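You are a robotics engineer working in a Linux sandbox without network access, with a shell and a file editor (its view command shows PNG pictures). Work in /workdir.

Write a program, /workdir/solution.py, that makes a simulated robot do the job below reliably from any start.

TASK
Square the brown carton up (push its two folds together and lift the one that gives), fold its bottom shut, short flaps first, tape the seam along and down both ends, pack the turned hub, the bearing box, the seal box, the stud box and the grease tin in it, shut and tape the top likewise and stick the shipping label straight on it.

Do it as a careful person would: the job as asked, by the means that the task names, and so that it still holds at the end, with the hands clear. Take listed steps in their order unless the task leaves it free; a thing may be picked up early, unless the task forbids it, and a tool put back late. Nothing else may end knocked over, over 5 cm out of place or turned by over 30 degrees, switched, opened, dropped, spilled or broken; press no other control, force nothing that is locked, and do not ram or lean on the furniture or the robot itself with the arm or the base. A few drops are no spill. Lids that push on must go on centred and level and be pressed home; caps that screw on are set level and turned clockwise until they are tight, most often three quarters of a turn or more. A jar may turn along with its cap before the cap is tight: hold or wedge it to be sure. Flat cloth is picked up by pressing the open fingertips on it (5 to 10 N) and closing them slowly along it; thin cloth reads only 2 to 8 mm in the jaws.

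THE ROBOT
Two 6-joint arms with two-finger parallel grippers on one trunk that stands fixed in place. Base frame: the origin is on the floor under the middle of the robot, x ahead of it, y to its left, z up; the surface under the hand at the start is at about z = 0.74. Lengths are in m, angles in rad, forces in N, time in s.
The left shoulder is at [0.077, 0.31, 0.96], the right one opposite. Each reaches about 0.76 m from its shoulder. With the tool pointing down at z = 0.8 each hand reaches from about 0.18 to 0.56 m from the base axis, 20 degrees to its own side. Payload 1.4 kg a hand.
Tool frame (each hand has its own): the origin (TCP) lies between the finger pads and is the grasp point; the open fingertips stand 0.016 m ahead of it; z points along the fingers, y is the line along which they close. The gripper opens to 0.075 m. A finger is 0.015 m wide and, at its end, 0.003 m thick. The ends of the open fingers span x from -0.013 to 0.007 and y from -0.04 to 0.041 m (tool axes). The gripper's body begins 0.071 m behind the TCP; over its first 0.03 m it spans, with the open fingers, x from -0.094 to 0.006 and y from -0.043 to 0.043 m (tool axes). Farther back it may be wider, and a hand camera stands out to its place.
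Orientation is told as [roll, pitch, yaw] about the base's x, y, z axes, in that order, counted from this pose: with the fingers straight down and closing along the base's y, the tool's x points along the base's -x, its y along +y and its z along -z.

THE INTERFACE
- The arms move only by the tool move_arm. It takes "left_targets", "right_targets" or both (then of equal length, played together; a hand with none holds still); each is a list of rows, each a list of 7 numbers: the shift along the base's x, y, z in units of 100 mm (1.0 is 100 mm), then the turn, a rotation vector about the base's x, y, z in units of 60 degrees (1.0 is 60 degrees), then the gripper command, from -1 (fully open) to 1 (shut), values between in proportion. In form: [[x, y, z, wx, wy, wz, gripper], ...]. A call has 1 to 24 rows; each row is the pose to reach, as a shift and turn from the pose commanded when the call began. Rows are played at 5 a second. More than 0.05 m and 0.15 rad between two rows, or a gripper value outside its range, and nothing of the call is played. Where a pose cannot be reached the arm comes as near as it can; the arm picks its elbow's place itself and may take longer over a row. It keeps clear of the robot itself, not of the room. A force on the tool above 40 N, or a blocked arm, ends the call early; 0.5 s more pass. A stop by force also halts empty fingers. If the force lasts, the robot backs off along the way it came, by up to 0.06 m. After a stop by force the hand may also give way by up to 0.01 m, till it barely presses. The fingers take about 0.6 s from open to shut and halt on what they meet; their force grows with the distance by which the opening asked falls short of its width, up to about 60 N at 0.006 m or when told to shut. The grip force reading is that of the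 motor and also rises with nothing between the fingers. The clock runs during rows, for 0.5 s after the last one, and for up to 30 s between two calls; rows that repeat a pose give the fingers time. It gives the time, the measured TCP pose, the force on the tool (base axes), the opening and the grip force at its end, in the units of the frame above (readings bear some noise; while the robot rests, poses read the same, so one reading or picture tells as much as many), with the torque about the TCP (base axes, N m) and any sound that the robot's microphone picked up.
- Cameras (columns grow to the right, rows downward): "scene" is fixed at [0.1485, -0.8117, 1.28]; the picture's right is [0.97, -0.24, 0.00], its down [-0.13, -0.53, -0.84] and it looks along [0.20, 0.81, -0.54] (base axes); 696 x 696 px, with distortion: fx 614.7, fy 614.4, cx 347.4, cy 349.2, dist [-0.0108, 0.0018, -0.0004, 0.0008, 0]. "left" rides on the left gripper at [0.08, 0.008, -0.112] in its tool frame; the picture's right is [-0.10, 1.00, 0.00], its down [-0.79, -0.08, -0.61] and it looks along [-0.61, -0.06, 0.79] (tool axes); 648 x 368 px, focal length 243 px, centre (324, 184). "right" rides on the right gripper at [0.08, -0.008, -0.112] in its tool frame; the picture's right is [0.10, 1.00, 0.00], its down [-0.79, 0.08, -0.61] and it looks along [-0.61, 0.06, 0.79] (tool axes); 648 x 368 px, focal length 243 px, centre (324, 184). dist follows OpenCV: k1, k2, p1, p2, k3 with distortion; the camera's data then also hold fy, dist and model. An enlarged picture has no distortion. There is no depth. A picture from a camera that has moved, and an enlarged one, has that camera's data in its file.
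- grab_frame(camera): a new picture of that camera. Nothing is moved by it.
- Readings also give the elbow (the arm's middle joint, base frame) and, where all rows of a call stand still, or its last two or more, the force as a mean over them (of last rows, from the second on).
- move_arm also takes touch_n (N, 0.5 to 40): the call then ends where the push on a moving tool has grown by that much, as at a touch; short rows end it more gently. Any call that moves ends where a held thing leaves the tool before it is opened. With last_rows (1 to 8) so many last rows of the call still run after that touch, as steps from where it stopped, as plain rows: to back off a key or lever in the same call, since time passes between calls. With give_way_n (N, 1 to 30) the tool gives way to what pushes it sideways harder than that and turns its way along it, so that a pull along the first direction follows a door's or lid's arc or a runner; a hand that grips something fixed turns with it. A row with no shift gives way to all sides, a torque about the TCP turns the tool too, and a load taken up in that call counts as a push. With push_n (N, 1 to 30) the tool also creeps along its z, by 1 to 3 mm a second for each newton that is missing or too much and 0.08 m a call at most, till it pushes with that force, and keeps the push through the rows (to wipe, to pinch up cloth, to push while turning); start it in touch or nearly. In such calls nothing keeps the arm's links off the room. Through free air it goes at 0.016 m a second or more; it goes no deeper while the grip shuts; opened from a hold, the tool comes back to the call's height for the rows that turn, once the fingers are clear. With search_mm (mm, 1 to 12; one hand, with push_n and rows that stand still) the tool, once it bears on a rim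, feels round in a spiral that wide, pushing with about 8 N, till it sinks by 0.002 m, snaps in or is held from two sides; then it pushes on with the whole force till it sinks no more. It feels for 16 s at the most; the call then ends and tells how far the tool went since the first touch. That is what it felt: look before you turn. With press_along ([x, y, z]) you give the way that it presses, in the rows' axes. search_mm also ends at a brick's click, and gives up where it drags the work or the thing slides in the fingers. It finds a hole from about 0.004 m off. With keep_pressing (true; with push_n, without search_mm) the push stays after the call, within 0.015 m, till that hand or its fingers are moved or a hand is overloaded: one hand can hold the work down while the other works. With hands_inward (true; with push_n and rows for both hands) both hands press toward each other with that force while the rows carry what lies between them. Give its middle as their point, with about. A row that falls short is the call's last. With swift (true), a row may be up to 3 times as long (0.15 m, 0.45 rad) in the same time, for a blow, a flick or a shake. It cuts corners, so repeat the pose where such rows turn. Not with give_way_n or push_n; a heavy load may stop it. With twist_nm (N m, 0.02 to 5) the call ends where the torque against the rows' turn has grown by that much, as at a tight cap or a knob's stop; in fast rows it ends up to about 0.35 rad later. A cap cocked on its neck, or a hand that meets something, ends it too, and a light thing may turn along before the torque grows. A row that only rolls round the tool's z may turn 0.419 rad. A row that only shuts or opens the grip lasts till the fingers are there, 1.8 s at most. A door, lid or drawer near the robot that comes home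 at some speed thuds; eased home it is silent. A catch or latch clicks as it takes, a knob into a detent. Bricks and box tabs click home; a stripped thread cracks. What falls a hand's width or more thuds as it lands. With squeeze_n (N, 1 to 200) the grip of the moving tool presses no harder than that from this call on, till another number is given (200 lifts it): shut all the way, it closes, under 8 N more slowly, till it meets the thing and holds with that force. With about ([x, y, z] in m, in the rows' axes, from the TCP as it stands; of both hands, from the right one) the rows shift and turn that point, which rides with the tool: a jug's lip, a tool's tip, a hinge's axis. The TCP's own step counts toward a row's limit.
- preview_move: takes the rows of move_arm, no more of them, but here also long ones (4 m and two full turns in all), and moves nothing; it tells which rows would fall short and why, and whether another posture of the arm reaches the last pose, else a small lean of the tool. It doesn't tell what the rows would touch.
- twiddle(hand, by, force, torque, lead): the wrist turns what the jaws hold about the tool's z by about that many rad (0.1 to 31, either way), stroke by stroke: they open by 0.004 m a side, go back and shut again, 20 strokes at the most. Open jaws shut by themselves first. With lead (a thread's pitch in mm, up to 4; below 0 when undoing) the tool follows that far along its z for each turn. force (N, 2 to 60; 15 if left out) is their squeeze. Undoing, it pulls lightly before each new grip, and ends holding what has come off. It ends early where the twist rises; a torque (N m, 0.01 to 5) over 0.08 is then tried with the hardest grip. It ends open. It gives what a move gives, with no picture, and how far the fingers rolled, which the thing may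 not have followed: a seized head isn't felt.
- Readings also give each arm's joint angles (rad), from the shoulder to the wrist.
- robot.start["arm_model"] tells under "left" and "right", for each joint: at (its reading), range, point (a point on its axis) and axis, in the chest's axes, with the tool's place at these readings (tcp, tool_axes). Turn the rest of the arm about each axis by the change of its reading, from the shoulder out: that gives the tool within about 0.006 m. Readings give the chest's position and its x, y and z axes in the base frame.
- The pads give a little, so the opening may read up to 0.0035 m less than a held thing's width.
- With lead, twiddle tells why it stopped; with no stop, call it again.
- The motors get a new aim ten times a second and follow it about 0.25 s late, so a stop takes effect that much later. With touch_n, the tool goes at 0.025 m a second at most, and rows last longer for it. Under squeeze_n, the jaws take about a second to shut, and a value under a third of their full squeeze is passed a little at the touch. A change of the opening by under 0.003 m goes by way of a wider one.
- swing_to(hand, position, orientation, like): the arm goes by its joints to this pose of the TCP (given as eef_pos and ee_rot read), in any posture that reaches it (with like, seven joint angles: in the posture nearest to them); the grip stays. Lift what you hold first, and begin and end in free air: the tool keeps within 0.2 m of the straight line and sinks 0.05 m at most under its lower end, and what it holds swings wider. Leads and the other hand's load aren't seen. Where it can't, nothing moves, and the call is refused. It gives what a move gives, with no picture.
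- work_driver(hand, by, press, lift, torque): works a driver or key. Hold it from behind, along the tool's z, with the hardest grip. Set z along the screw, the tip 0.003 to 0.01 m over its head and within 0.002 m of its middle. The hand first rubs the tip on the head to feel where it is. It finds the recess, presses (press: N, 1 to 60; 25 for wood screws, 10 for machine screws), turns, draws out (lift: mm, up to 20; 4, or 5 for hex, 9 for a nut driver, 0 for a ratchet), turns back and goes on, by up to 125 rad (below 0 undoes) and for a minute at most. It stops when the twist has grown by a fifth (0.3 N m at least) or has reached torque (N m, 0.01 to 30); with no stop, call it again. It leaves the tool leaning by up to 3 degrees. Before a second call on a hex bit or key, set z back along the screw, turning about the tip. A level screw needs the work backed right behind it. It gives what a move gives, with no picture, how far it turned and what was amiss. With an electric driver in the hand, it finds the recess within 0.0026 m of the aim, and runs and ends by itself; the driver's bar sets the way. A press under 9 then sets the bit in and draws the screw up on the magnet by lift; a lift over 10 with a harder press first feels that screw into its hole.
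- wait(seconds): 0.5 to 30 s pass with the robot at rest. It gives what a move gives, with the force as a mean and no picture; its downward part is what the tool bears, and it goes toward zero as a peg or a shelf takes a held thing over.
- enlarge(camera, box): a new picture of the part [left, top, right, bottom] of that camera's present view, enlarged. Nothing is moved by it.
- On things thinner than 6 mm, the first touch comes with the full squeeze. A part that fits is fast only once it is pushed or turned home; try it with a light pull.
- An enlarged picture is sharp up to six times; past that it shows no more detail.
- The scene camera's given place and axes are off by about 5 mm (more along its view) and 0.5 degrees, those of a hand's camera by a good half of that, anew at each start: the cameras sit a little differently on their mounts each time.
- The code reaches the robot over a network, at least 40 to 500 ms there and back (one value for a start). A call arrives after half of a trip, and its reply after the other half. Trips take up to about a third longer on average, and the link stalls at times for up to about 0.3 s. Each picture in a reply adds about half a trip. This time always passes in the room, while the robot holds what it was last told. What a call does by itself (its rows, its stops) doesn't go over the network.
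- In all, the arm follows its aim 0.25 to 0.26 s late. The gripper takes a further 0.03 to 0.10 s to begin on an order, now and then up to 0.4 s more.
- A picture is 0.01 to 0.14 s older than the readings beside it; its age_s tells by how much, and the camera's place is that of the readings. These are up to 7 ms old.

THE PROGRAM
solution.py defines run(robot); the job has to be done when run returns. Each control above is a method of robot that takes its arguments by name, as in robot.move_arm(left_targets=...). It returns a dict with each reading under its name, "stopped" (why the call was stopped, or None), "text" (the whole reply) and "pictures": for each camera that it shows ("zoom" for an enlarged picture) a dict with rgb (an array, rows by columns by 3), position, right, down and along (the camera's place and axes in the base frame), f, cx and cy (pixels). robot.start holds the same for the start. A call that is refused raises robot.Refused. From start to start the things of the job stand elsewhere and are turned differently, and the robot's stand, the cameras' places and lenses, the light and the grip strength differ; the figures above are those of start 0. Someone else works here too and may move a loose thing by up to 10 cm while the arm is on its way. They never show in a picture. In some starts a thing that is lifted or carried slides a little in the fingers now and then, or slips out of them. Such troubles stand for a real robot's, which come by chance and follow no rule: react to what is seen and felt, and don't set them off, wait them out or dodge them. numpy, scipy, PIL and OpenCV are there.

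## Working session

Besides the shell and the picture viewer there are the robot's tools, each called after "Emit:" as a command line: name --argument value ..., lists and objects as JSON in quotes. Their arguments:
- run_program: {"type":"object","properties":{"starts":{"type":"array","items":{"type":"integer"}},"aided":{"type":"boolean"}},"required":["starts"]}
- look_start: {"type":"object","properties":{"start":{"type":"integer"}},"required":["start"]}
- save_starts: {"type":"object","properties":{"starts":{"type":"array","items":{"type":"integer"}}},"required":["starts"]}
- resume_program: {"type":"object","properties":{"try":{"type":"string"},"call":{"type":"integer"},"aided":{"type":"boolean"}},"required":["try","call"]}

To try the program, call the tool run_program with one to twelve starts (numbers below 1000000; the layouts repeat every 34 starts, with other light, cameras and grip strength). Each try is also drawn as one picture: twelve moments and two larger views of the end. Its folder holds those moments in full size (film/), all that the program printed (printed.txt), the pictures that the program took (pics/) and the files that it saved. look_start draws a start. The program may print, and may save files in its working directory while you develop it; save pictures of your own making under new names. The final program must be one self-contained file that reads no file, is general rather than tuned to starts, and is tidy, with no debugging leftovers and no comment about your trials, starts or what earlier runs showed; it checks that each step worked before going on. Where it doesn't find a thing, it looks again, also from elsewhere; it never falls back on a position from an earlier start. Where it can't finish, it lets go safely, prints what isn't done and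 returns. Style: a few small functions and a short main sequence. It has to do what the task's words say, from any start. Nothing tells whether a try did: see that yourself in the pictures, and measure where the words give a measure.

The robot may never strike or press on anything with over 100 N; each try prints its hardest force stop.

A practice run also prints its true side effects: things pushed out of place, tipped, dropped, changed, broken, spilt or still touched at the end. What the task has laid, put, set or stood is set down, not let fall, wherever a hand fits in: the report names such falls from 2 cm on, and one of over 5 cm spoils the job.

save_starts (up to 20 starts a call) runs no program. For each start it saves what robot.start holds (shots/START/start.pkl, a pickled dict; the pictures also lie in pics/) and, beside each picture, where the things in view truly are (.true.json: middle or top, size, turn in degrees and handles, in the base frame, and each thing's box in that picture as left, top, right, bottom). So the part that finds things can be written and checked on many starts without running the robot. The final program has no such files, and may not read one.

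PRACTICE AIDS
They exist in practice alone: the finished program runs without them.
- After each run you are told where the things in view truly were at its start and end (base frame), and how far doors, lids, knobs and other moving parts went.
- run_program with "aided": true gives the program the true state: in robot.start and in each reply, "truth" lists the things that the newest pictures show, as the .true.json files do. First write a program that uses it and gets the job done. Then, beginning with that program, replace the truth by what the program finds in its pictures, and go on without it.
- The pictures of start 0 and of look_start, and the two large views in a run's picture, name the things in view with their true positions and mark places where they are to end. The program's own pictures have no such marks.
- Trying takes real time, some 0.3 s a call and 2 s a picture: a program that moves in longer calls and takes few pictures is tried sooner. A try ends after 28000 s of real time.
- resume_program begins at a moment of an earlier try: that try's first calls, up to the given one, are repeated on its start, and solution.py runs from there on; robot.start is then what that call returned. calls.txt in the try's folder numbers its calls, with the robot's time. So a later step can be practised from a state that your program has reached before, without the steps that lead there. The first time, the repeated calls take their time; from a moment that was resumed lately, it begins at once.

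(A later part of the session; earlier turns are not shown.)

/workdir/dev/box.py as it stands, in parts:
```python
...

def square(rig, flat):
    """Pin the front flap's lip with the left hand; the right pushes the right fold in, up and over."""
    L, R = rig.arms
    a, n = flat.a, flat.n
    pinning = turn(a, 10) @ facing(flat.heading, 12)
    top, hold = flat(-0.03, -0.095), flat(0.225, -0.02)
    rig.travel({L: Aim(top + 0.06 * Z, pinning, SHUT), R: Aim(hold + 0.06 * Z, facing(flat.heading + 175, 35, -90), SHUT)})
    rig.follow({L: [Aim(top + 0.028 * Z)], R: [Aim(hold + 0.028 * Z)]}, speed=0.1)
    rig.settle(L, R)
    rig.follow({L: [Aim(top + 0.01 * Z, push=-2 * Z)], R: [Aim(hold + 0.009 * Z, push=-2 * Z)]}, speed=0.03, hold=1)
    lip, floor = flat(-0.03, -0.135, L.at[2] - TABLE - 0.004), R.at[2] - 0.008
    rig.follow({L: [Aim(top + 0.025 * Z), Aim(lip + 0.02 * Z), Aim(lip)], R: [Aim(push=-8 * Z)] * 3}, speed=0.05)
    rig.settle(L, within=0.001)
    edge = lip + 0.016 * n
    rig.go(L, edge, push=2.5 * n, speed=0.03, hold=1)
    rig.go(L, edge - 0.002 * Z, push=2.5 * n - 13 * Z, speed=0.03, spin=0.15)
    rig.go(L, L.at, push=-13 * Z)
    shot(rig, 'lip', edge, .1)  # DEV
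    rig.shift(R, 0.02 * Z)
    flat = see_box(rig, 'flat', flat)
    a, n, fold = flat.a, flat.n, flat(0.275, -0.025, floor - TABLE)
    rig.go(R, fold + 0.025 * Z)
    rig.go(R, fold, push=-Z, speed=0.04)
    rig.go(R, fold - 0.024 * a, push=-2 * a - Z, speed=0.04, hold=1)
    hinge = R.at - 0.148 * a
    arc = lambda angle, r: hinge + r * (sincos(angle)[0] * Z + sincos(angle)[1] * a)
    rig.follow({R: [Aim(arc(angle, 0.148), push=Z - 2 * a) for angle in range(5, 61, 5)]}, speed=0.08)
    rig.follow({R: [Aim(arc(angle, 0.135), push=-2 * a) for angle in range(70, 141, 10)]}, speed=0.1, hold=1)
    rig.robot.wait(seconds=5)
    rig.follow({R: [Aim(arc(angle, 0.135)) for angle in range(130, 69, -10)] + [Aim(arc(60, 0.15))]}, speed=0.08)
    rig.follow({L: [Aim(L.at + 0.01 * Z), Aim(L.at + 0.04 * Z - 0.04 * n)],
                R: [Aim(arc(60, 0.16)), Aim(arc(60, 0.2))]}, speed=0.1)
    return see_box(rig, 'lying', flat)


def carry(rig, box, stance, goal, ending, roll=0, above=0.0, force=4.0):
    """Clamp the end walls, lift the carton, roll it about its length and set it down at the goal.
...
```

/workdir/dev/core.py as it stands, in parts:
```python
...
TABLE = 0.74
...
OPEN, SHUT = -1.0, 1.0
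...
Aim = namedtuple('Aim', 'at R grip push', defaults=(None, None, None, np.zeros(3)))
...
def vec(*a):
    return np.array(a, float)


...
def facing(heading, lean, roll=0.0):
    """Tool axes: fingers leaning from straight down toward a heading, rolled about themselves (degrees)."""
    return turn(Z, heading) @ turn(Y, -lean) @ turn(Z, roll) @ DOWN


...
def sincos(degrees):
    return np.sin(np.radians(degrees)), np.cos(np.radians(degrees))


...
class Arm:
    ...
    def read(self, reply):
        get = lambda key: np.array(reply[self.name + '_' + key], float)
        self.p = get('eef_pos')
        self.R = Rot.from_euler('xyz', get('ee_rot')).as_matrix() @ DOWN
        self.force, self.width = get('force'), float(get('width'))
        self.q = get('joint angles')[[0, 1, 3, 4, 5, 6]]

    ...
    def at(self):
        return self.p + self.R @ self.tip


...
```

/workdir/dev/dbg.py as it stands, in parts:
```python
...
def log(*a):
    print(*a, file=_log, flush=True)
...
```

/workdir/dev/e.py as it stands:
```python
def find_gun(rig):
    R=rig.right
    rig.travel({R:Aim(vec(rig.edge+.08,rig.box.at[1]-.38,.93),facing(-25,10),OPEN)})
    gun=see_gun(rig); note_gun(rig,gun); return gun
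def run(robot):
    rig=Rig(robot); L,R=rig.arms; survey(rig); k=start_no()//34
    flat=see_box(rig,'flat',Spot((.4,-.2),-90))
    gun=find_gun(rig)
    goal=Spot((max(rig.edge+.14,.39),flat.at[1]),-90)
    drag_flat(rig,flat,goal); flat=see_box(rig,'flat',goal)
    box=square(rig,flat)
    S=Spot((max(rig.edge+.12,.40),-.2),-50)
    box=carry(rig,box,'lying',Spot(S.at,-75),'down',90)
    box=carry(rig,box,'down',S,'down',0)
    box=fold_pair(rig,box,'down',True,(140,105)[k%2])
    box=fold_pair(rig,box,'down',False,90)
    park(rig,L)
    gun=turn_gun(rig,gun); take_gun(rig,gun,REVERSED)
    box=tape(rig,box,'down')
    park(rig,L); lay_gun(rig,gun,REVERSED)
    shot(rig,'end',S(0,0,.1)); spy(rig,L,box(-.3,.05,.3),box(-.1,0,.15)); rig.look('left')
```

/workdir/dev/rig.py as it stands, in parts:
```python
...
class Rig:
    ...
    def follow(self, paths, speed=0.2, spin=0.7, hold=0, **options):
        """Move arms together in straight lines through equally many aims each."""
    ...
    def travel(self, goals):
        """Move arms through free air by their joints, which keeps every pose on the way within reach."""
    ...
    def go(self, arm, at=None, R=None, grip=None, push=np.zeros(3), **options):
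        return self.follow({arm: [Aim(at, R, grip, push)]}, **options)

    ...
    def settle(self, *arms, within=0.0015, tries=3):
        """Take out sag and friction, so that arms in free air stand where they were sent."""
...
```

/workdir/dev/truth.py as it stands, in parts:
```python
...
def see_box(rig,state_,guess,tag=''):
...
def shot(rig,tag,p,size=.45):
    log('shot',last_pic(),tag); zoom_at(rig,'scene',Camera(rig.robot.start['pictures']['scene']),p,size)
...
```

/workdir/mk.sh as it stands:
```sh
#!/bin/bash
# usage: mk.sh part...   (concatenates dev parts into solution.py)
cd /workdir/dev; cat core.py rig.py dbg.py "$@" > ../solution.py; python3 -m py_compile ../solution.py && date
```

```bash
cd /workdir; diff runs/030_start25/solution.py solution.py; cat dev/e_short.py dev/e_long.py
```

```text
255c255
<                        'bench': Block(vec(0, 0, 0.79), np.eye(3), vec(0.15, 0.48, 0.09))}
---
>                        'bench': Block(vec(0, 0, 0.77), np.eye(3), vec(0.15, 0.47, 0.09))}
533,536c533,536
<     lip, fold = flat(0.02, -0.137), flat(0.275, -0.02)
<     rig.travel({L: Aim(lip + 0.08 * Z, facing(flat.heading + 90, 30, -90), SHUT),
<                 R: Aim(fold + 0.08 * Z, facing(flat.heading + 175, 35, -90), SHUT)})
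<     rig.follow({L: [Aim(lip + 0.02 * Z)], R: [Aim(fold + 0.02 * Z)]}, speed=0.1)
---
>     pinning = turn(a, 10) @ facing(flat.heading, 12)
>     top, hold = flat(-0.03, -0.095), flat(0.225, -0.02)
>     rig.travel({L: Aim(top + 0.06 * Z, pinning, SHUT), R: Aim(hold + 0.06 * Z, facing(flat.heading + 175, 35, -90), SHUT)})
>     rig.follow({L: [Aim(top + 0.028 * Z)], R: [Aim(hold + 0.028 * Z)]}, speed=0.1)
538,552c538,547
<     rig.follow({L: [Aim(lip, push=-2 * Z)], R: [Aim(fold, push=-2 * Z)]}, speed=0.03, hold=1)
<     lip[2], fold[2] = L.at[2], R.at[2]
<     rig.go(R, fold + 0.01 * Z)
<     floor = lip[2]
<     for _ in range(3):
<         rig.go(L, lip + 0.02 * Z)
<         rig.go(L, lip + 0.004 * Z, speed=0.03)
<         rig.settle(L, within=0.001)
<         rig.go(L, lip + 0.025 * n + 0.005 * Z, speed=0.03)
<         lip = vec(*L.at[:2], floor)
<         rig.go(L, lip + 0.002 * Z, push=-13 * Z, speed=0.03, spin=0.15, hold=1)
<         if L.at[2] < floor + 0.004:
<             break
<         lip = lip - 0.015 * n
<         rig.go(L, L.at + 0.01 * Z)
---
>     rig.follow({L: [Aim(top + 0.01 * Z, push=-2 * Z)], R: [Aim(hold + 0.009 * Z, push=-2 * Z)]}, speed=0.03, hold=1)
>     lip, floor = flat(-0.03, -0.135, L.at[2] - TABLE - 0.004), R.at[2] - 0.008
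>     rig.follow({L: [Aim(top + 0.025 * Z), Aim(lip + 0.02 * Z), Aim(lip)], R: [Aim(push=-8 * Z)] * 3}, speed=0.05)
>     rig.settle(L, within=0.001)
>     edge = lip + 0.016 * n
>     rig.go(L, edge, push=2.5 * n, speed=0.03, hold=1)
>     rig.go(L, edge - 0.002 * Z, push=2.5 * n - 13 * Z, speed=0.03, spin=0.15)
>     rig.go(L, L.at, push=-13 * Z)
>     shot(rig, 'lip', edge, .1)  # DEV
>     rig.shift(R, 0.02 * Z)
554,555c549,550
<     a, n, fold = flat.a, flat.n, flat(0.275, -0.025, fold[2] - TABLE)
<     rig.go(R, fold + 0.01 * Z)
---
>     a, n, fold = flat.a, flat.n, flat(0.275, -0.025, floor - TABLE)
>     rig.go(R, fold + 0.025 * Z)
564c559
<     rig.follow({L: [Aim(L.at + 0.01 * Z), Aim(L.at + 0.05 * Z - 0.05 * n)],
---
>     rig.follow({L: [Aim(L.at + 0.01 * Z), Aim(L.at + 0.04 * Z - 0.04 * n)],
569c564
< def carry(rig, box, stance, goal, ending, roll=0, above=0.0, force=7.0):
---
> def carry(rig, box, stance, goal, ending, roll=0, above=0.0, force=4.0):
574c569
<     quarter = {'lying': 0, 'down': 90, 'up': -90}[stance]
---
>     best_spin = roll / 2 if abs(roll) > 90 else roll
595c590
<     styles = {L: [(lean, spin) for lean in (65, 75, 55, 88) for spin in sorted(range(-120, 121, 10), key=abs)],
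---
>     styles = {L: [(lean, spin) for spin in sorted(range(-120, 121, 10), key=lambda v: abs(v - best_spin)) for lean in (65, 75, 55, 88)],
615a611,769
> def fold_pair(rig, box, stance, short, upto):
>     """Fold two opposite flaps inward together, so that the pushes cancel."""
>     L, R = rig.arms
>     rim = box(0, 0, MIDDLE[stance] + HIGH / 2 + (0 if short else 0.003))
>     axis, half = (box.a, 0.107) if short else (-box.n, 0.078)
> 
>     def aim(arm, style, angle, press=1.0, up=0.0):
>         side = -1 if arm is L else 1
>         out, (s, c) = side * axis, sincos(angle)
>         aside = 0.008 * box.n if short else side * np.interp(angle, (10, 50, 90), (0, 0.008, 0.025)) * box.a
>         push = press * (angle >= 0) * min(0.15 + 0.0035 * angle, 0.35) / 0.06 * (-c * out - s * Z)
>         lean = np.interp(angle, (0, 70), (style[1], 30 if short else 42))
>         return Aim(rim + aside + half * out + 0.06 * (c * Z - s * out) + up * Z,
>                    facing(heading(-out) + style[0], lean, style[2]), SHUT, push)
> 
>     near = rig.others('carton') + [box.block((LONG - 0.01, WIDE - 0.01, rim[2] - TABLE - 0.05))]
>     offs = {(L, True): (0, 10), (R, True): (0, -10, -20, -30, -40), (L, False): (45, 55, 65), (R, False): (45, 55, 65, 35)}
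>     style = {}
>     for arm in rig.arms:
>         styles = [(off, lean, roll) for off in offs[arm, short] for lean in (55, 45, 35) for roll in (0, -20, 20)]
>         ways = ((s, arm, [aim(arm, s, angle) for angle in (-25, 30, 70, upto)], [near] * 4) for s in styles)
>         style[arm], ease = rig.easiest(ways, 0.06)
>         log('fold', arm.name, style[arm], '%.2f' % ease)  # DEV
>     both = lambda steps, **how: rig.follow({arm: [aim(arm, style[arm], *s) for s in steps] for arm in rig.arms}, **how)
>     rig.travel({arm: aim(arm, style[arm], -25, 0, 0.05) for arm in rig.arms})
>     both([(-25,)], speed=0.12)
>     rig.settle(L, R)
>     both([(angle,) for angle in range(0, 50, 15)], speed=0.05, spin=0.3)
>     flaps(rig, '45')  # DEV
>     both([(angle,) for angle in np.linspace(60, upto, 5)], speed=0.06, spin=0.3, hold=1)
>     flaps(rig, 'max'); shot(rig, 'folded', rim, .35)  # DEV
>     both([(angle, 0) for angle in np.linspace(upto - 20, 30, 4)] + [(20, 0, 0.04)], speed=0.1)
>     return see_box(rig, stance, box)
> 
> 
> GUN_HEIGHT = 0.028
> GUN_BALLS = np.array([(0.037 + 0.03 * c, 0.0085 + 0.03 * s, 0, 0.03) for s, c in map(sincos, range(0, 360, 45))]
>                      + [(0.1415, -0.0505, z, 0.014) for z in (-0.014, 0.014)] + [(0.115, -0.025, 0, 0.027)]
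>                      + [(u, -0.017, 0, 0.018) for u in (-0.138, -0.11, -0.08, -0.05)])
> ROLLER, GUN_MASS = vec(0.1415, -0.0505, 0), vec(0.03, 0, 0)
> PLAIN = (vec(-0.045, -0.017, 0), facing(0, 30))
> REVERSED = (vec(-0.057, -0.017, 0), facing(0, 15, 180))
> 
> 
> def note_gun(rig, gun):
>     rig.blocks['roll'] = gun.block((0.17, 0.125, 0.06), 0.068)
>     rig.blocks['handle'] = gun.block((0.14, 0.024, 0.046), -0.085, -0.017)
> 
> 
> def grasp_aim(gun, grasp, up=0.0, grip=OPEN):
>     return Aim(gun(*grasp[0][:2], GUN_HEIGHT + up), gun.R @ grasp[1], grip)
> 
> 
> def take_gun(rig, gun, grasp):
>     """Grip the lying gun by its handle and lift it; from then on the right arm's aims place the roller."""
>     R, (point, faced) = rig.right, grasp
>     R.work_with(np.zeros(3))
>     rig.travel({R: grasp_aim(gun, grasp, 0.08)})
>     rig.settle(R)
>     gun = see_gun(rig) or gun
>     rig.follow({R: [grasp_aim(gun, grasp, 0.03), grasp_aim(gun, grasp)]}, speed=0.1)
>     rig.settle(R)
>     rig.go(R, grip=SHUT, hold=3)
>     local = lambda p: (p - point) @ faced
>     R.work_with(local(ROLLER), (4.2, local(GUN_MASS)), np.c_[local(GUN_BALLS[:, :3]), GUN_BALLS[:, 3]])
>     del rig.blocks['roll'], rig.blocks['handle']
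>     rig.shift(R, 0.07 * Z, speed=0.1)
>     see_gun(rig)  # DEV
>     return gun
> 
> 
> def lay_gun(rig, gun, grasp):
>     """Set the gun down flat and let go."""
>     R = rig.right
>     lying = lambda up: Aim(gun(*ROLLER[:2], GUN_HEIGHT + up), gun.R @ grasp[1])
>     rig.travel({R: lying(0.07)})
>     rig.follow({R: [lying(0.015)]}, speed=0.1)
>     rig.settle(R)
>     rig.follow({R: [lying(0.0)]}, speed=0.05)
>     R.work_with(np.zeros(3))
>     rig.go(R, speed=0.05, spin=0.2)
>     rig.go(R, grip=OPEN, hold=2)
>     rig.shift(R, 0.08 * Z)
>     R.work_with(FINGERTIP)
>     gun = see_gun(rig) or gun
>     note_gun(rig, gun)
>     return gun
> 
> 
> def turn_gun(rig, gun):
>     """Lay the gun so that the right hand can take it with its camera toward the head."""
>     R = rig.right
>     gun = take_gun(rig, gun, PLAIN)
>     rests = [Spot(gun.at + (dx, dy, 0), yaw) for dx, dy in ((0, 0), (-0.03, -0.03), (-0.06, 0), (-0.06, -0.06), (-0.09, -0.03))
>              for yaw in (50, 60, 40, 70) if gun.at[0] + dx > rig.edge + 0.09]
>     holding = R.tip, R.load, R.held
>     R.work_with(np.zeros(3))
>     things = rig.others('table')
>     free = lambda rest: gap(np.c_[rest(0, 0, GUN_HEIGHT) + GUN_BALLS[:, :3] @ rest.R.T, GUN_BALLS[:, 3]], things)
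>     ease = lambda rest: min(0.15, 5 * free(rest), *(rig.ease(R, grasp_aim(rest, grasp, up), things)
>                                                   for grasp in (PLAIN, REVERSED) for up in (0, 0.08)))
>     rest = max(rests, key=ease)
>     log('gun rest', rest.at, rest.heading, ease(rest))  # DEV
>     R.work_with(*holding)
>     return lay_gun(rig, rest, PLAIN)
> 
> 
> def taping(box, height, u, z, dip, push=np.zeros(3)):
>     """The aim for the roller at u along the seam and z over the top, the gun's head dipped by so many degrees."""
>     return Aim(box(u, 0, height + z), box.R @ turn(Y, dip) @ turn(X, 90) @ REVERSED[1], SHUT, push)
> 
> 
> def steadying(box, height, up=0.0, press=0.0):
>     """The aim for the left hand on the far long flap, out of the gun's way."""
>     return Aim(box(0.0, 0.056, height + up), facing(box.heading - 42, 66), SHUT, -press * Z)
> 
> 
> def tape(rig, box, stance):
>     """Hold the long flaps down and run the roller up one end, along the seam and down the other end."""
>     L, R = rig.arms
>     height, end = MIDDLE[stance] + HIGH / 2 + 0.004, LONG / 2
>     roller = lambda *pose: taping(box, height, *pose)
>     a = box.a
>     astride = lambda up, press=0: Aim(box(-0.06, 0, height + up), facing(box.heading, 50), jaws(0.06), -press * Z)
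>     rig.travel({L: astride(0.08), R: roller(end + 0.06, -0.035, 90)})
>     rig.settle(L, R)
>     rig.follow({L: [astride(0.05), astride(0.0, 14)]}, speed=0.05, hold=1)
>     box = see_box(rig, stance, box)
>     a = box.a
>     rig.follow({R: [roller(end + 0.024, -0.047, 90)]}, speed=0.06)
>     rig.settle(R)
>     rig.follow({R: [roller(end + 0.012, -0.047, 90, -4 * a)]}, speed=0.04, hold=2)
>     shot(rig, 'start wall', box(end, 0, height), .2)  # DEV
>     corner = lambda angle, dip, press: roller(end + 0.012 * sincos(angle)[1], 0.012 * sincos(angle)[0], dip,
>                                               -press * (sincos(angle)[1] * a + sincos(angle)[0] * Z))
>     rig.follow({R: [roller(end + 0.012, -0.01, 85, -4 * a), corner(0, 80, 3), corner(45, 70, 3.5), corner(90, 60, 4),
>                     roller(0.02, 0.012, 55, -5 * Z)]}, speed=0.04, spin=0.3)
>     flaps(rig, 'half'); shot(rig, 'half', box(0, 0, height), .35)  # DEV
>     rig.follow({L: [astride(0.005), astride(0.03), steadying(box, height, 0.03)._replace(at=box(-0.04, 0.1, height + 0.04)),
>                     steadying(box, height, 0.02)]}, speed=0.12)
>     rig.follow({R: [roller(-0.04, 0.012, 42, -5 * Z)]}, speed=0.05)
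>     rig.settle(L)
>     rig.follow({L: [steadying(box, height, 0, 12)]}, speed=0.05)
>     flaps(rig, 'steady'); shot(rig, 'steady', box(0, 0, height), .35)  # DEV
>     rig.follow({R: [roller(-end + 0.012, 0.012, 32, -4 * Z), roller(-end, 0.012, 32, -2.5 * Z),
>                     roller(-end - 0.012, 0.008, 32, 0.5 * (a - Z)), roller(-end - 0.017, -0.006, 32)]}, speed=0.04)
>     rig.follow({R: [roller(-end - 0.012, -0.008, 32, 3.5 * a)]}, speed=0.04, hold=1)
>     rig.follow({R: [roller(-end - 0.012, -0.05, 32, 3.5 * a)]}, speed=0.04, hold=1)
>     flaps(rig, 'finish'); shot(rig, 'finish', box(-end, 0, height), .25)  # DEV
>     for pose in ((-end - 0.016, -0.05, 50), (-end - 0.03, -0.05, 65), (-end - 0.05, -0.03, 70), (-end - 0.07, 0.0, 70), (-end - 0.07, 0.04, 70)):
>         rig.follow({R: [roller(*pose)]}, speed=0.06)
>     rig.follow({L: [steadying(box, height, 0.004), steadying(box, height, 0.05)]}, speed=0.1)
>     return see_box(rig, stance, box)
> 
> 
> def find_gun(rig):
>     R=rig.right
>     rig.travel({R:Aim(vec(rig.edge+.08,rig.box.at[1]-.38,.93),facing(-25,10),OPEN)})
>     gun=see_gun(rig); note_gun(rig,gun); return gun
617c771
<     rig=Rig(robot); L,R=rig.arms; survey(rig)
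---
>     rig=Rig(robot); L,R=rig.arms; survey(rig); k=start_no()//34
619c773,774
<     goal=Spot((rig.edge+.15,flat.at[1]),-90)
---
>     gun=find_gun(rig)
>     goal=Spot((max(rig.edge+.14,.39),flat.at[1]),-90)
622c777
<     S=Spot((rig.edge+.12,-.2),-50)
---
>     S=Spot((max(rig.edge+.12,.40),-.2),-50)
625c780,786
<     park(rig,L,R); shot(rig,'end',S(0,0,.1))
---
>     box=fold_pair(rig,box,'down',True,(140,105)[k%2])
>     box=fold_pair(rig,box,'down',False,90)
>     park(rig,L)
>     gun=turn_gun(rig,gun); take_gun(rig,gun,REVERSED)
>     box=tape(rig,box,'down')
>     park(rig,L); lay_gun(rig,gun,REVERSED)
>     shot(rig,'end',S(0,0,.1)); spy(rig,L,box(-.3,.05,.3),box(-.1,0,.15)); rig.look('left')
def run(robot):
    rig=resumed(robot); L,R=rig.left,rig.right
    c,a,n,th=true_box(rig,'bottom'); d=heading(a); rim=c-0.004*Z
    def arc(out,deg,r,side,Rm,f=1): 
        s,co=sincos(deg); F=f*min(.15+.004*max(deg,0),.35)/r*(deg>=0)
        return Aim(rim+side+.107*out+r*(co*Z-s*out),Rm,None,F*(-co*out-s*Z))
    lean=lambda x: np.clip(65-.5*x,30,65)
    if start_no()==41:
        pl=lambda x,f=1: arc(-a,x,.06,-.008*n,facing(d+5,lean(x)),f); pr=lambda x,f=1: arc(a,x,.06,.008*n,facing(d+170,lean(x)),f)
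        rig.travel({L:Aim(rim-.15*a+.11*Z,facing(d+5,55),SHUT),R:Aim(rim+.17*a+.06*Z,facing(d+170,65),SHUT)})
        rig.follow({L:[pl(-20)],R:[pr(-20)]}); rig.settle(L,R)
        for x in (0,15,30,45,60,90,115,140):
            rig.follow({L:[pl(x)],R:[pr(x)]},speed=.05,spin=.3); state(rig,str(x))
        view(rig,'',c,.4); robot.wait(seconds=5)
        rig.follow({L:[pl(x,0) for x in (120,90,60,30)],R:[pr(x,0) for x in (120,90,60,30)]},speed=.05); view(rig,'free',c,.4)
    else:
        near=c-0.0735*(sincos(th)[0]*n+sincos(th)[1]*a); rim=near+.0735*n-.004*Z; g=near-0.045*a+0.04*Z
        pr=lambda x,f=1: arc(a,x,.06,-np.interp(x,(40,90),(.045,0))*n,facing(d+175,lean(x)),f)
        rig.travel({L:Aim(g+0.07*Z-.02*a,facing(d,55),jaws(.05)),R:Aim(rim+.18*a+.06*Z,facing(d+175,65),SHUT)}); rig.settle(L,R)
        rig.go(L,g,speed=.08); rig.go(L,grip=SHUT,hold=3); rig.follow({R:[pr(-25)]}); rig.settle(R); state(rig,'held')
        for x in (0,15,30,45,60,90,115,140):
            p=pr(x); rig.follow({L:[Aim(push=-p.push*vec(1,1,0))],R:[p]},speed=.05,spin=.3); state(rig,str(x))
        view(rig,'',c,.4); robot.wait(seconds=5)
        rig.follow({L:[Aim()]*4,R:[pr(x,0) for x in (120,90,60,30)]},speed=.05); view(rig,'free',c,.4)
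def get_gun(rig):
    L,R=rig.left,rig.right
    rig.travel({R:Aim(vec(.40,-.5,.98),facing(-20,15),OPEN)})
    o=vec(.484,-.516,.769); yaw=10
    R.work_with(np.zeros(3))
    G=turn(Z,yaw); g=o+G@vec(-.045,-.017,0); g[2]=.768
    rig.travel({R:Aim(g+.08*Z,facing(yaw,30),OPEN)}); rig.settle(R); rig.go(R,g,speed=.1); rig.settle(R); rig.go(R,grip=SHUT,hold=3)
    piv=o+G@vec(.03,0,0); T=lambda a: Aim(piv+turn(Z,a)@(g-piv),facing(yaw+a,30))
    rig.follow({R:[T(a) for a in (10,20,30,40)]},speed=.08,spin=.4); rig.settle(R); rig.go(R,grip=OPEN,hold=3); rig.shift(R,.1*Z)
    o=piv+turn(Z,40)@(o-piv); yaw+=40
    G=turn(Z,yaw); g=o+G@vec(-.057,-.017,0); g[2]=.768
    rig.travel({R:Aim(g+.1*Z,facing(yaw,15,180),OPEN)}); rig.settle(R); rig.go(R,g,speed=.1); rig.settle(R); rig.go(R,grip=SHUT,hold=3)
    t=things(rig,'right').get('red tape gun',{'centre':o,'yaw':yaw}); o=vec(*t['centre']); G=turn(Z,t['yaw']); log(t)
    rel=G.T@R.R; roller=o+G@vec(.1415,-.0505,0); com=o+G@vec(.03,0,0)
    R.work_with(R.R.T@(roller-R.p),(4.2,R.R.T@(com-R.p)))
    log('rel',rel.round(4).tolist(),'tip',R.tip.round(4).tolist(),'load',R.load[1].round(4).tolist())
    rig.shift(R,.2*Z,speed=.1)
    return rel
def run(robot):
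    rig=resumed(robot); L,R=rig.left,rig.right
    c,a,n,th=true_box(rig,'bottom'); d=heading(a)
    def arc(out,deg,r,side,Rm,f=1): 
        s,co=sincos(deg); F=f*min(.15+.003*max(deg,0),.35)/r*(deg>=0)
        return Aim(c+side*np.interp(deg,(10,50,90),(-.008,.005,.025))+.078*out+r*(co*Z-s*out),Rm,None,F*(-co*out-s*Z))
    RL,RR=facing(d+15,45),facing(d+180,42)
    pl=lambda x,f=1: arc(-n,x,.06,-a,RL,f); pr=lambda x,f=1: arc(n,x,.06,a,RR,f)
    log(L.solve(*L.tool(pl(-20)))[1],R.solve(*R.tool(pr(-20)))[1])
    rig.follow({L:[Aim(c-.07*a+.12*Z),Aim(pl(-25).at+.07*Z,RL),pl(-25)],R:[Aim(c+.07*a+.12*Z),Aim(pr(-25).at+.07*Z,RR),pr(-25)]},speed=.15); rig.settle(L,R)
    state(rig)
    for x in (0,20,40,60,75,90):
        rig.follow({L:[pl(x)],R:[pr(x)]},speed=.05,spin=.3); state(rig,str(x))
    view(rig,'',c,.4)
    rig.follow({L:[pl(x,0) for x in (70,50,30)]+[Aim(c-.1*a+.1*Z)],R:[pr(x,0) for x in (70,50,30)]+[Aim(c+.1*a+.12*Z)]},speed=.08); view(rig,'free',c,.4)
    rel=get_gun(rig)
    c,a,n,th=true_box(rig,'bottom'); d=heading(a)
    rig.go(L,c-.06*a+.07*Z,facing(d,50),jaws(.06)); rig.settle(L)
    rig.go(L,c-.06*a+.002*Z,push=-14*Z,speed=.04,hold=1); view(rig,'held',c,.4)
```

```bash
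cd /workdir; cat > tmp/edit1.py <<'EOF'
import re
s=open('dev/box.py').read()
a=s.index('def square(rig, flat):'); b=s.index('def carry(')
new='''def square(rig, flat):
    """Pin the front flap's lip with the left hand; the right pushes the right fold in, up and over."""
    L, R = rig.arms
    lip, fold = flat(0.0, -0.137), flat(0.28, -0.02)
    rig.travel({L: Aim(lip + 0.08 * Z, facing(flat.heading + 90, 28, -90), SHUT),
                R: Aim(fold + 0.08 * Z, facing(flat.heading + 175, 35, -90), SHUT)})
    rig.follow({L: [Aim(lip + 0.02 * Z)], R: [Aim(fold + 0.02 * Z)]}, speed=0.1)
    rig.settle(L, R)
    rig.follow({L: [Aim(lip, push=-2 * Z)], R: [Aim(fold, push=-2 * Z)]}, speed=0.03, hold=1)
    lip[2], floor = L.at[2], R.at[2]
    rig.follow({L: [Aim(lip + 0.02 * Z), Aim(lip + 0.004 * Z)], R: [Aim(vec(*fold[:2], floor + 0.025))] * 2}, speed=0.04)
    rig.settle(L, within=0.001)
    rig.go(L, lip + 0.026 * flat.n + 0.004 * Z, speed=0.03)
    rig.go(L, vec(*L.at[:2], lip[2] + 0.001) + 0.008 * flat.n, push=-3 * Z, speed=0.02)
    rig.go(L, vec(*L.at[:2], lip[2] + 0.002) + 0.004 * flat.n, push=-13 * Z, speed=0.03, spin=0.15, hold=1)
    log('lip height', 1000 * (L.at[2] - lip[2]))  # DEV
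    shot(rig, 'lip', L.at, .1)  # DEV
    flat = see_box(rig, 'flat', flat)
    a, n, fold = flat.a, flat.n, flat(0.275, -0.025, floor - TABLE)
    rig.go(R, fold + 0.025 * Z)
    rig.go(R, fold, push=-Z, speed=0.04)
    rig.go(R, fold - 0.024 * a, push=-2 * a - Z, speed=0.04, hold=1)
    hinge = R.at - 0.148 * a
    arc = lambda angle, r: hinge + r * (sincos(angle)[0] * Z + sincos(angle)[1] * a)
    rig.follow({R: [Aim(arc(angle, 0.148), push=Z - 2 * a) for angle in range(5, 61, 5)]}, speed=0.08)
    rig.follow({R: [Aim(arc(angle, 0.135), push=-2 * a) for angle in range(70, 141, 10)]}, speed=0.1, hold=1)
    rig.robot.wait(seconds=5)
    rig.follow({R: [Aim(arc(angle, 0.135)) for angle in range(130, 69, -10)] + [Aim(arc(60, 0.15))]}, speed=0.08)
    rig.follow({L: [Aim(L.at + 0.01 * Z), Aim(L.at + 0.05 * Z - 0.04 * n)],
                R: [Aim(arc(60, 0.16)), Aim(arc(60, 0.2))]}, speed=0.1)
    return see_box(rig, 'lying', flat)


'''
open('dev/box.py','w').write(s[:a]+new+s[b:])
EOF
python3 tmp/edit1.py; ./mk.sh truth.py box.py tape.py e.py
```

```text
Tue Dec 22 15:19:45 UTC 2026
```

Emit:
run_program --starts '[0,7,59,35]' --aided true

```text
start 0: the program ran to its end; ended at 247 s after 158 calls; force stops 1, the hardest at 40 N; side effects: none; picture: runs/032_start0/film.png
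truly, at the start (base frame, m): brown carton middle [0.311, -0.149, 0.742], turned -84.0 degrees; turned hub middle [0.426, 0.008, 0.755], turned 162.0 degrees; brown carton inside top [0.272, -0.153, 0.818], turned -84.0 degrees; bearing box middle [0.262, 0.051, 0.75], turned 85.0 degrees; seal box middle [0.43, 0.105, 0.751], turned -66.0 degrees; stud box middle [0.301, 0.24, 0.754], turned -14.0 degrees; grease tin middle [0.476, 0.255, 0.753], turned 0.0 degrees; shipping label middle [0.532, 0.105, 0.815], turned -76.0 degrees; brown carton left bottom flap middle [0.229, -0.127, 0.748], turned to 0.0 degrees (shut 90.0, open 0.0); brown carton left wall middle [0.308, -0.119, 0.748], turned to 2.0 degrees (shut 90.0, open 0.0); brown carton front bottom flap middle [0.228, -0.158, 0.742], turned to 0.0 degrees (shut 90.0, open 0.0); brown carton left top flap middle [0.388, -0.111, 0.748], turned to 0.0 degrees (shut 90.0, open 0.0); brown carton front top flap middle [0.395, -0.14, 0.742], turned to 0.0 degrees (shut 90.0, open 0.0); brown carton back bottom flap middle [0.244, -0.307, 0.751], turned to 0.0 degrees (shut 90.0, open 0.0); brown carton back wall middle [0.327, -0.298, 0.751], turned to 178.0 degrees (shut 90.0, open 0.0); brown carton right bottom flap middle [0.251, -0.336, 0.744], turned to -0.0 degrees (shut 90.0, open 0.0)
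truly, at the end (base frame, m): brown carton middle [0.388, -0.179, 0.745], turned -103.0 degrees; turned hub middle [0.475, -0.067, 0.755], turned 145.0 degrees; brown carton inside top [0.349, -0.173, 0.822], turned -103.0 degrees; bearing box middle [0.325, 0.016, 0.75], turned 74.0 degrees; seal box middle [0.43, 0.105, 0.751], turned -66.0 degrees; stud box middle [0.301, 0.24, 0.754], turned -14.0 degrees; red tape gun middle [0.38, -0.506, 0.772], turned 63.0 degrees; brown carton right wall middle [0.347, -0.355, 0.742], turned to 2.0 degrees (shut 90.0, open 0.0); brown carton back top flap middle [0.436, -0.345, 0.749], turned to 0.4 degrees (shut 90.0, open 0.0); brown carton back wall middle [0.354, -0.325, 0.749], turned to 178.0 degrees (shut 90.0, open 0.0); brown carton right bottom flap middle [0.269, -0.336, 0.742], turned to 0.0 degrees (shut 90.0, open 0.0); brown carton back bottom flap middle [0.272, -0.306, 0.749], turned to 0.0 degrees (shut 90.0, open 0.0); brown carton left wall middle [0.395, -0.15, 0.753], turned to 2.0 degrees (shut 90.0, open 0.0); brown carton left top flap middle [0.473, -0.169, 0.753], turned to 0.0 degrees (shut 90.0, open 0.0); brown carton left bottom flap middle [0.317, -0.132, 0.753], turned to 0.4 degrees (shut 90.0, open 0.0); carton leaflet middle [0.652, -0.192, 0.873], turned -91.0 degrees
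truly, parts that move: brown carton left bottom flap turns from 90 (shut) to 0 (open) degrees: 0 at the start, 0 to 0.4 on the way, 0.4 at the end; brown carton left wall turns from 90 (shut) to 0 (open) degrees: 2 at the start, 2 to 2 on the way, 2 at the end; brown carton front bottom flap turns from 90 (shut) to 0 (open) degrees: 0 at the start, 0 to 0.1 on the way, 0 at the end; brown carton left top flap turns from 90 (shut) to 0 (open) degrees: 0 at the start, 0 to 0 on the way, 0 at the end; brown carton front top flap turns from 90 (shut) to 0 (open) degrees: 0 at the start, 0 to 0.1 on the way, 0.1 at the end; brown carton back bottom flap turns from 90 (shut) to 0 (open) degrees: 0 at the start, 0 to 0 on the way, 0 at the end; brown carton back wall turns from 90 (shut) to 0 (open) degrees: 178 at the start, 178 to 178 on the way, 178 at the end; brown carton right bottom flap turns from 90 (shut) to 0 (open) degrees: -0 at the start, -0 to -0 on the way, 0 at the end

start 7: the program ran to its end; ended at 245 s after 164 calls; force stops 0; side effects: none; picture: runs/032_start7/film.png
truly, at the start (base frame, m): brown carton middle [0.45, -0.125, 0.742], turned -90.0 degrees; turned hub middle [0.49, 0.199, 0.755], turned 74.0 degrees; brown carton inside top [0.41, -0.125, 0.818], turned -90.0 degrees; bearing box middle [0.346, 0.024, 0.75], turned 169.0 degrees; seal box middle [0.321, 0.172, 0.751], turned 34.0 degrees; stud box middle [0.478, 0.04, 0.754], turned -144.0 degrees; grease tin middle [0.338, 0.253, 0.753], turned -25.0 degrees; shipping label middle [0.568, 0.11, 0.815], turned -90.0 degrees; brown carton left bottom flap middle [0.37, -0.095, 0.748], turned to 0.0 degrees (shut 90.0, open 0.0); brown carton front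 bottom flap middle [0.366, -0.125, 0.742], turned to 0.0 degrees (shut 90.0, open 0.0); brown carton left wall middle [0.45, -0.095, 0.748], turned to 2.0 degrees (shut 90.0, open 0.0); brown carton back bottom flap middle [0.366, -0.275, 0.751], turned to 0.0 degrees (shut 90.0, open 0.0); brown carton right bottom flap middle [0.37, -0.305, 0.744], turned to -0.0 degrees (shut 90.0, open 0.0); brown carton back wall middle [0.45, -0.275, 0.751], turned to 178.0 degrees (shut 90.0, open 0.0); brown carton left top flap middle [0.53, -0.095, 0.748], turned to 0.0 degrees (shut 90.0, open 0.0); brown carton front top flap middle [0.534, -0.125, 0.742], turned to 0.0 degrees (shut 90.0, open 0.0)
truly, at the end (base frame, m): brown carton middle [0.461, -0.127, 0.742], turned -95.0 degrees; turned hub middle [0.49, 0.199, 0.755], turned 74.0 degrees; brown carton inside top [0.422, -0.123, 0.819], turned -95.0 degrees; bearing box middle [0.346, 0.024, 0.75], turned 169.0 degrees; seal box middle [0.321, 0.172, 0.751], turned 34.0 degrees; stud box middle [0.478, 0.04, 0.754], turned -144.0 degrees; grease tin middle [0.338, 0.253, 0.753], turned -25.0 degrees; shipping label middle [0.568, 0.11, 0.815], turned -90.0 degrees; red tape gun middle [0.433, -0.52, 0.769], turned 49.0 degrees; label feeder middle [0.601, 0.11, 0.777], turned -90.0 degrees; brown carton right wall middle [0.446, -0.306, 0.746], turned to 3.2 degrees (shut 90.0, open 0.0); brown carton right bottom flap middle [0.366, -0.299, 0.746], turned to -0.2 degrees (shut 90.0, open 0.0); brown carton right top flap middle [0.526, -0.313, 0.746], turned to -0.0 degrees (shut 90.0, open 0.0); brown carton back wall middle [0.449, -0.276, 0.754], turned to 176.8 degrees (shut 90.0, open 0.0); brown carton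 back bottom flap middle [0.365, -0.269, 0.754], turned to 0.7 degrees (shut 90.0, open 0.0); brown carton left wall middle [0.464, -0.097, 0.75], turned to 3.2 degrees (shut 90.0, open 0.0)
truly, parts that move: brown carton left bottom flap turns from 90 (shut) to 0 (open) degrees: 0 at the start, 0 to 0.3 on the way, 0.3 at the end; brown carton front bottom flap turns from 90 (shut) to 0 (open) degrees: 0 at the start, -0.1 to 0.1 on the way, -0.1 at the end; brown carton left wall turns from 90 (shut) to 0 (open) degrees: 2 at the start, 2 to 3.2 on the way, 3.2 at the end; brown carton back bottom flap turns from 90 (shut) to 0 (open) degrees: 0 at the start, 0 to 0.7 on the way, 0.7 at the end; brown carton right bottom flap turns from 90 (shut) to 0 (open) degrees: -0 at the start, -0.2 to -0 on the way, -0.2 at the end; brown carton back wall turns from 90 (shut) to 0 (open) degrees: 178 at the start, 176.8 to 178 on the way, 176.8 at the end; brown carton left top flap turns from 90 (shut) to 0 (open) degrees: 0 at the start, 0 to 0 on the way, 0 at the end; brown carton front top flap turns from 90 (shut) to 0 (open) degrees: 0 at the start, 0 to 0 on the way, 0 at the end

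start 59: the program ran to its end; ended at 268 s after 165 calls; force stops 0; side effects: none; picture: runs/032_start59/film.png
truly, at the start (base frame, m): brown carton middle [0.458, -0.148, 0.742], turned -90.0 degrees; turned hub middle [0.463, 0.252, 0.755], turned 162.0 degrees; brown carton inside top [0.418, -0.148, 0.818], turned -90.0 degrees; bearing box middle [0.614, 0.219, 0.75], turned 138.0 degrees; seal box middle [0.363, 0.161, 0.751], turned 166.0 degrees; stud box middle [0.463, 0.052, 0.754], turned -57.0 degrees; grease tin middle [0.339, 0.003, 0.753], turned -130.0 degrees; shipping label middle [0.604, 0.104, 0.815], turned -95.0 degrees; brown carton back bottom flap middle [0.375, -0.299, 0.751], turned to 0.0 degrees (shut 90.0, open 0.0); brown carton front bottom flap middle [0.374, -0.149, 0.742], turned to 0.0 degrees (shut 90.0, open 0.0); brown carton left bottom flap middle [0.377, -0.118, 0.748], turned to 0.0 degrees (shut 90.0, open 0.0); brown carton back wall middle [0.459, -0.298, 0.751], turned to 178.0 degrees (shut 90.0, open 0.0); brown carton right bottom flap middle [0.379, -0.329, 0.744], turned to -0.0 degrees (shut 90.0, open 0.0); brown carton left wall middle [0.457, -0.118, 0.748], turned to 2.0 degrees (shut 90.0, open 0.0); brown carton right wall middle [0.459, -0.328, 0.744], turned to 2.0 degrees (shut 90.0, open 0.0); brown carton back top flap middle [0.542, -0.297, 0.751], turned to 0.0 degrees (shut 90.0, open 0.0)
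truly, at the end (base frame, m): brown carton middle [0.471, -0.096, 0.742], turned -84.0 degrees; turned hub middle [0.463, 0.252, 0.755], turned 162.0 degrees; brown carton inside top [0.431, -0.1, 0.818], turned -84.0 degrees; bearing box middle [0.614, 0.219, 0.75], turned 138.0 degrees; seal box middle [0.363, 0.161, 0.751], turned 166.0 degrees; stud box middle [0.463, 0.053, 0.754], turned -57.0 degrees; grease tin middle [0.331, 0.022, 0.753], turned -133.0 degrees; shipping label middle [0.604, 0.104, 0.815], turned -95.0 degrees; red tape gun middle [0.464, -0.59, 0.769], turned 38.0 degrees; label feeder middle [0.636, 0.102, 0.777], turned -95.0 degrees; brown carton left wall middle [0.468, -0.066, 0.751], turned to 4.5 degrees (shut 90.0, open 0.0); brown carton left top flap middle [0.547, -0.057, 0.752], turned to -0.4 degrees (shut 90.0, open 0.0); brown carton left bottom flap middle [0.388, -0.074, 0.752], turned to -0.7 degrees (shut 90.0, open 0.0); brown carton front top flap middle [0.554, -0.087, 0.742], turned to 0.8 degrees (shut 90.0, open 0.0); brown carton front bottom flap middle [0.387, -0.105, 0.742], turned to 0.9 degrees (shut 90.0, open 0.0); brown carton right bottom flap middle [0.41, -0.283, 0.748], turned to -0.1 degrees (shut 90.0, open 0.0)
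truly, parts that move: brown carton back bottom flap turns from 90 (shut) to 0 (open) degrees: 0 at the start, 0 to 0.6 on the way, 0.6 at the end; brown carton front bottom flap turns from 90 (shut) to 0 (open) degrees: 0 at the start, -0.1 to 0.9 on the way, 0.9 at the end; brown carton left bottom flap turns from 90 (shut) to 0 (open) degrees: 0 at the start, -0.8 to 0.2 on the way, -0.7 at the end; brown carton back wall turns from 90 (shut) to 0 (open) degrees: 178 at the start, 175.5 to 178 on the way, 175.5 at the end; brown carton right bottom flap turns from 90 (shut) to 0 (open) degrees: -0 at the start, -0.2 to -0 on the way, -0.1 at the end; brown carton left wall turns from 90 (shut) to 0 (open) degrees: 2 at the start, 2 to 4.5 on the way, 4.5 at the end; brown carton right wall turns from 90 (shut) to 0 (open) degrees: 2 at the start, 2 to 4.5 on the way, 4.5 at the end; brown carton back top flap turns from 90 (shut) to 0 (open) degrees: 0 at the start, 0 to 0.1 on the way, 0.1 at the end

start 35: the program ran to its end; ended at 258 s after 167 calls; force stops 0; side effects: none; picture: runs/032_start35/film.png
truly, at the start (base frame, m): brown carton middle [0.422, -0.204, 0.742], turned -124.0 degrees; turned hub middle [0.276, 0.132, 0.755], turned -112.0 degrees; brown carton inside top [0.389, -0.181, 0.818], turned -124.0 degrees; bearing box middle [0.42, 0.119, 0.75], turned -180.0 degrees; seal box middle [0.285, 0.216, 0.751], turned 161.0 degrees; stud box middle [0.367, 0.0, 0.754], turned -52.0 degrees; grease tin middle [0.547, 0.185, 0.753], turned 9.0 degrees; shipping label middle [0.553, 0.052, 0.815], turned -78.0 degrees; brown carton left bottom flap middle [0.373, -0.134, 0.748], turned to 0.0 degrees (shut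 90.0, open 0.0); brown carton front bottom flap middle [0.352, -0.157, 0.742], turned to 0.0 degrees (shut 90.0, open 0.0); brown carton left wall middle [0.439, -0.179, 0.748], turned to 2.0 degrees (shut 90.0, open 0.0); brown carton back bottom flap middle [0.268, -0.281, 0.751], turned to 0.0 degrees (shut 90.0, open 0.0); brown carton back wall middle [0.338, -0.328, 0.751], turned to 178.0 degrees (shut 90.0, open 0.0); brown carton left top flap middle [0.505, -0.224, 0.748], turned to 0.0 degrees (shut 90.0, open 0.0); brown carton front top flap middle [0.491, -0.251, 0.742], turned to 0.0 degrees (shut 90.0, open 0.0); brown carton right bottom flap middle [0.255, -0.308, 0.744], turned to -0.0 degrees (shut 90.0, open 0.0)
truly, at the end (base frame, m): brown carton middle [0.39, -0.204, 0.742], turned -93.0 degrees; turned hub middle [0.276, 0.132, 0.755], turned -112.0 degrees; brown carton inside top [0.35, -0.202, 0.818], turned -93.0 degrees; stud box middle [0.381, 0.011, 0.754], turned -44.0 degrees; shipping label middle [0.553, 0.052, 0.815], turned -78.0 degrees; red tape gun middle [0.389, -0.615, 0.769], turned 47.0 degrees; label feeder middle [0.585, 0.059, 0.777], turned -78.0 degrees; brown carton right bottom flap middle [0.301, -0.38, 0.744], turned to -0.0 degrees (shut 90.0, open 0.0); brown carton left wall middle [0.391, -0.174, 0.748], turned to 2.0 degrees (shut 90.0, open 0.0); brown carton back wall middle [0.383, -0.354, 0.751], turned to 178.0 degrees (shut 90.0, open 0.0); brown carton left top flap middle [0.471, -0.178, 0.748], turned to 0.0 degrees (shut 90.0, open 0.0); brown carton left bottom flap middle [0.311, -0.17, 0.748], turned to 0.0 degrees (shut 90.0, open 0.0); brown carton back bottom flap middle [0.299, -0.35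, 0.751], turned to 0.0 degrees (shut 90.0, open 0.0); brown carton back top flap middle [0.466, -0.358, 0.751], turned to 0.0 degrees (shut 90.0, open 0.0); brown carton front top flap middle [0.473, -0.208, 0.742], turned to 0.1 degrees (shut 90.0, open 0.0); brown carton front bottom flap middle [0.306, -0.2, 0.742], turned to 0.1 degrees (shut 90.0, open 0.0)
truly, parts that move: brown carton left bottom flap turns from 90 (shut) to 0 (open) degrees: 0 at the start, 0 to 0 on the way, 0 at the end; brown carton front bottom flap turns from 90 (shut) to 0 (open) degrees: 0 at the start, 0 to 0.1 on the way, 0.1 at the end; brown carton left wall turns from 90 (shut) to 0 (open) degrees: 2 at the start, 2 to 2 on the way, 2 at the end; brown carton back bottom flap turns from 90 (shut) to 0 (open) degrees: 0 at the start, 0 to 0 on the way, 0 at the end; brown carton back wall turns from 90 (shut) to 0 (open) degrees: 178 at the start, 178 to 178 on the way, 178 at the end; brown carton left top flap turns from 90 (shut) to 0 (open) degrees: 0 at the start, 0 to 0 on the way, 0 at the end; brown carton front top flap turns from 90 (shut) to 0 (open) degrees: 0 at the start, 0 to 0.1 on the way, 0.1 at the end; brown carton right bottom flap turns from 90 (shut) to 0 (open) degrees: -0 at the start, -0 to -0 on the way, -0 at the end
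```

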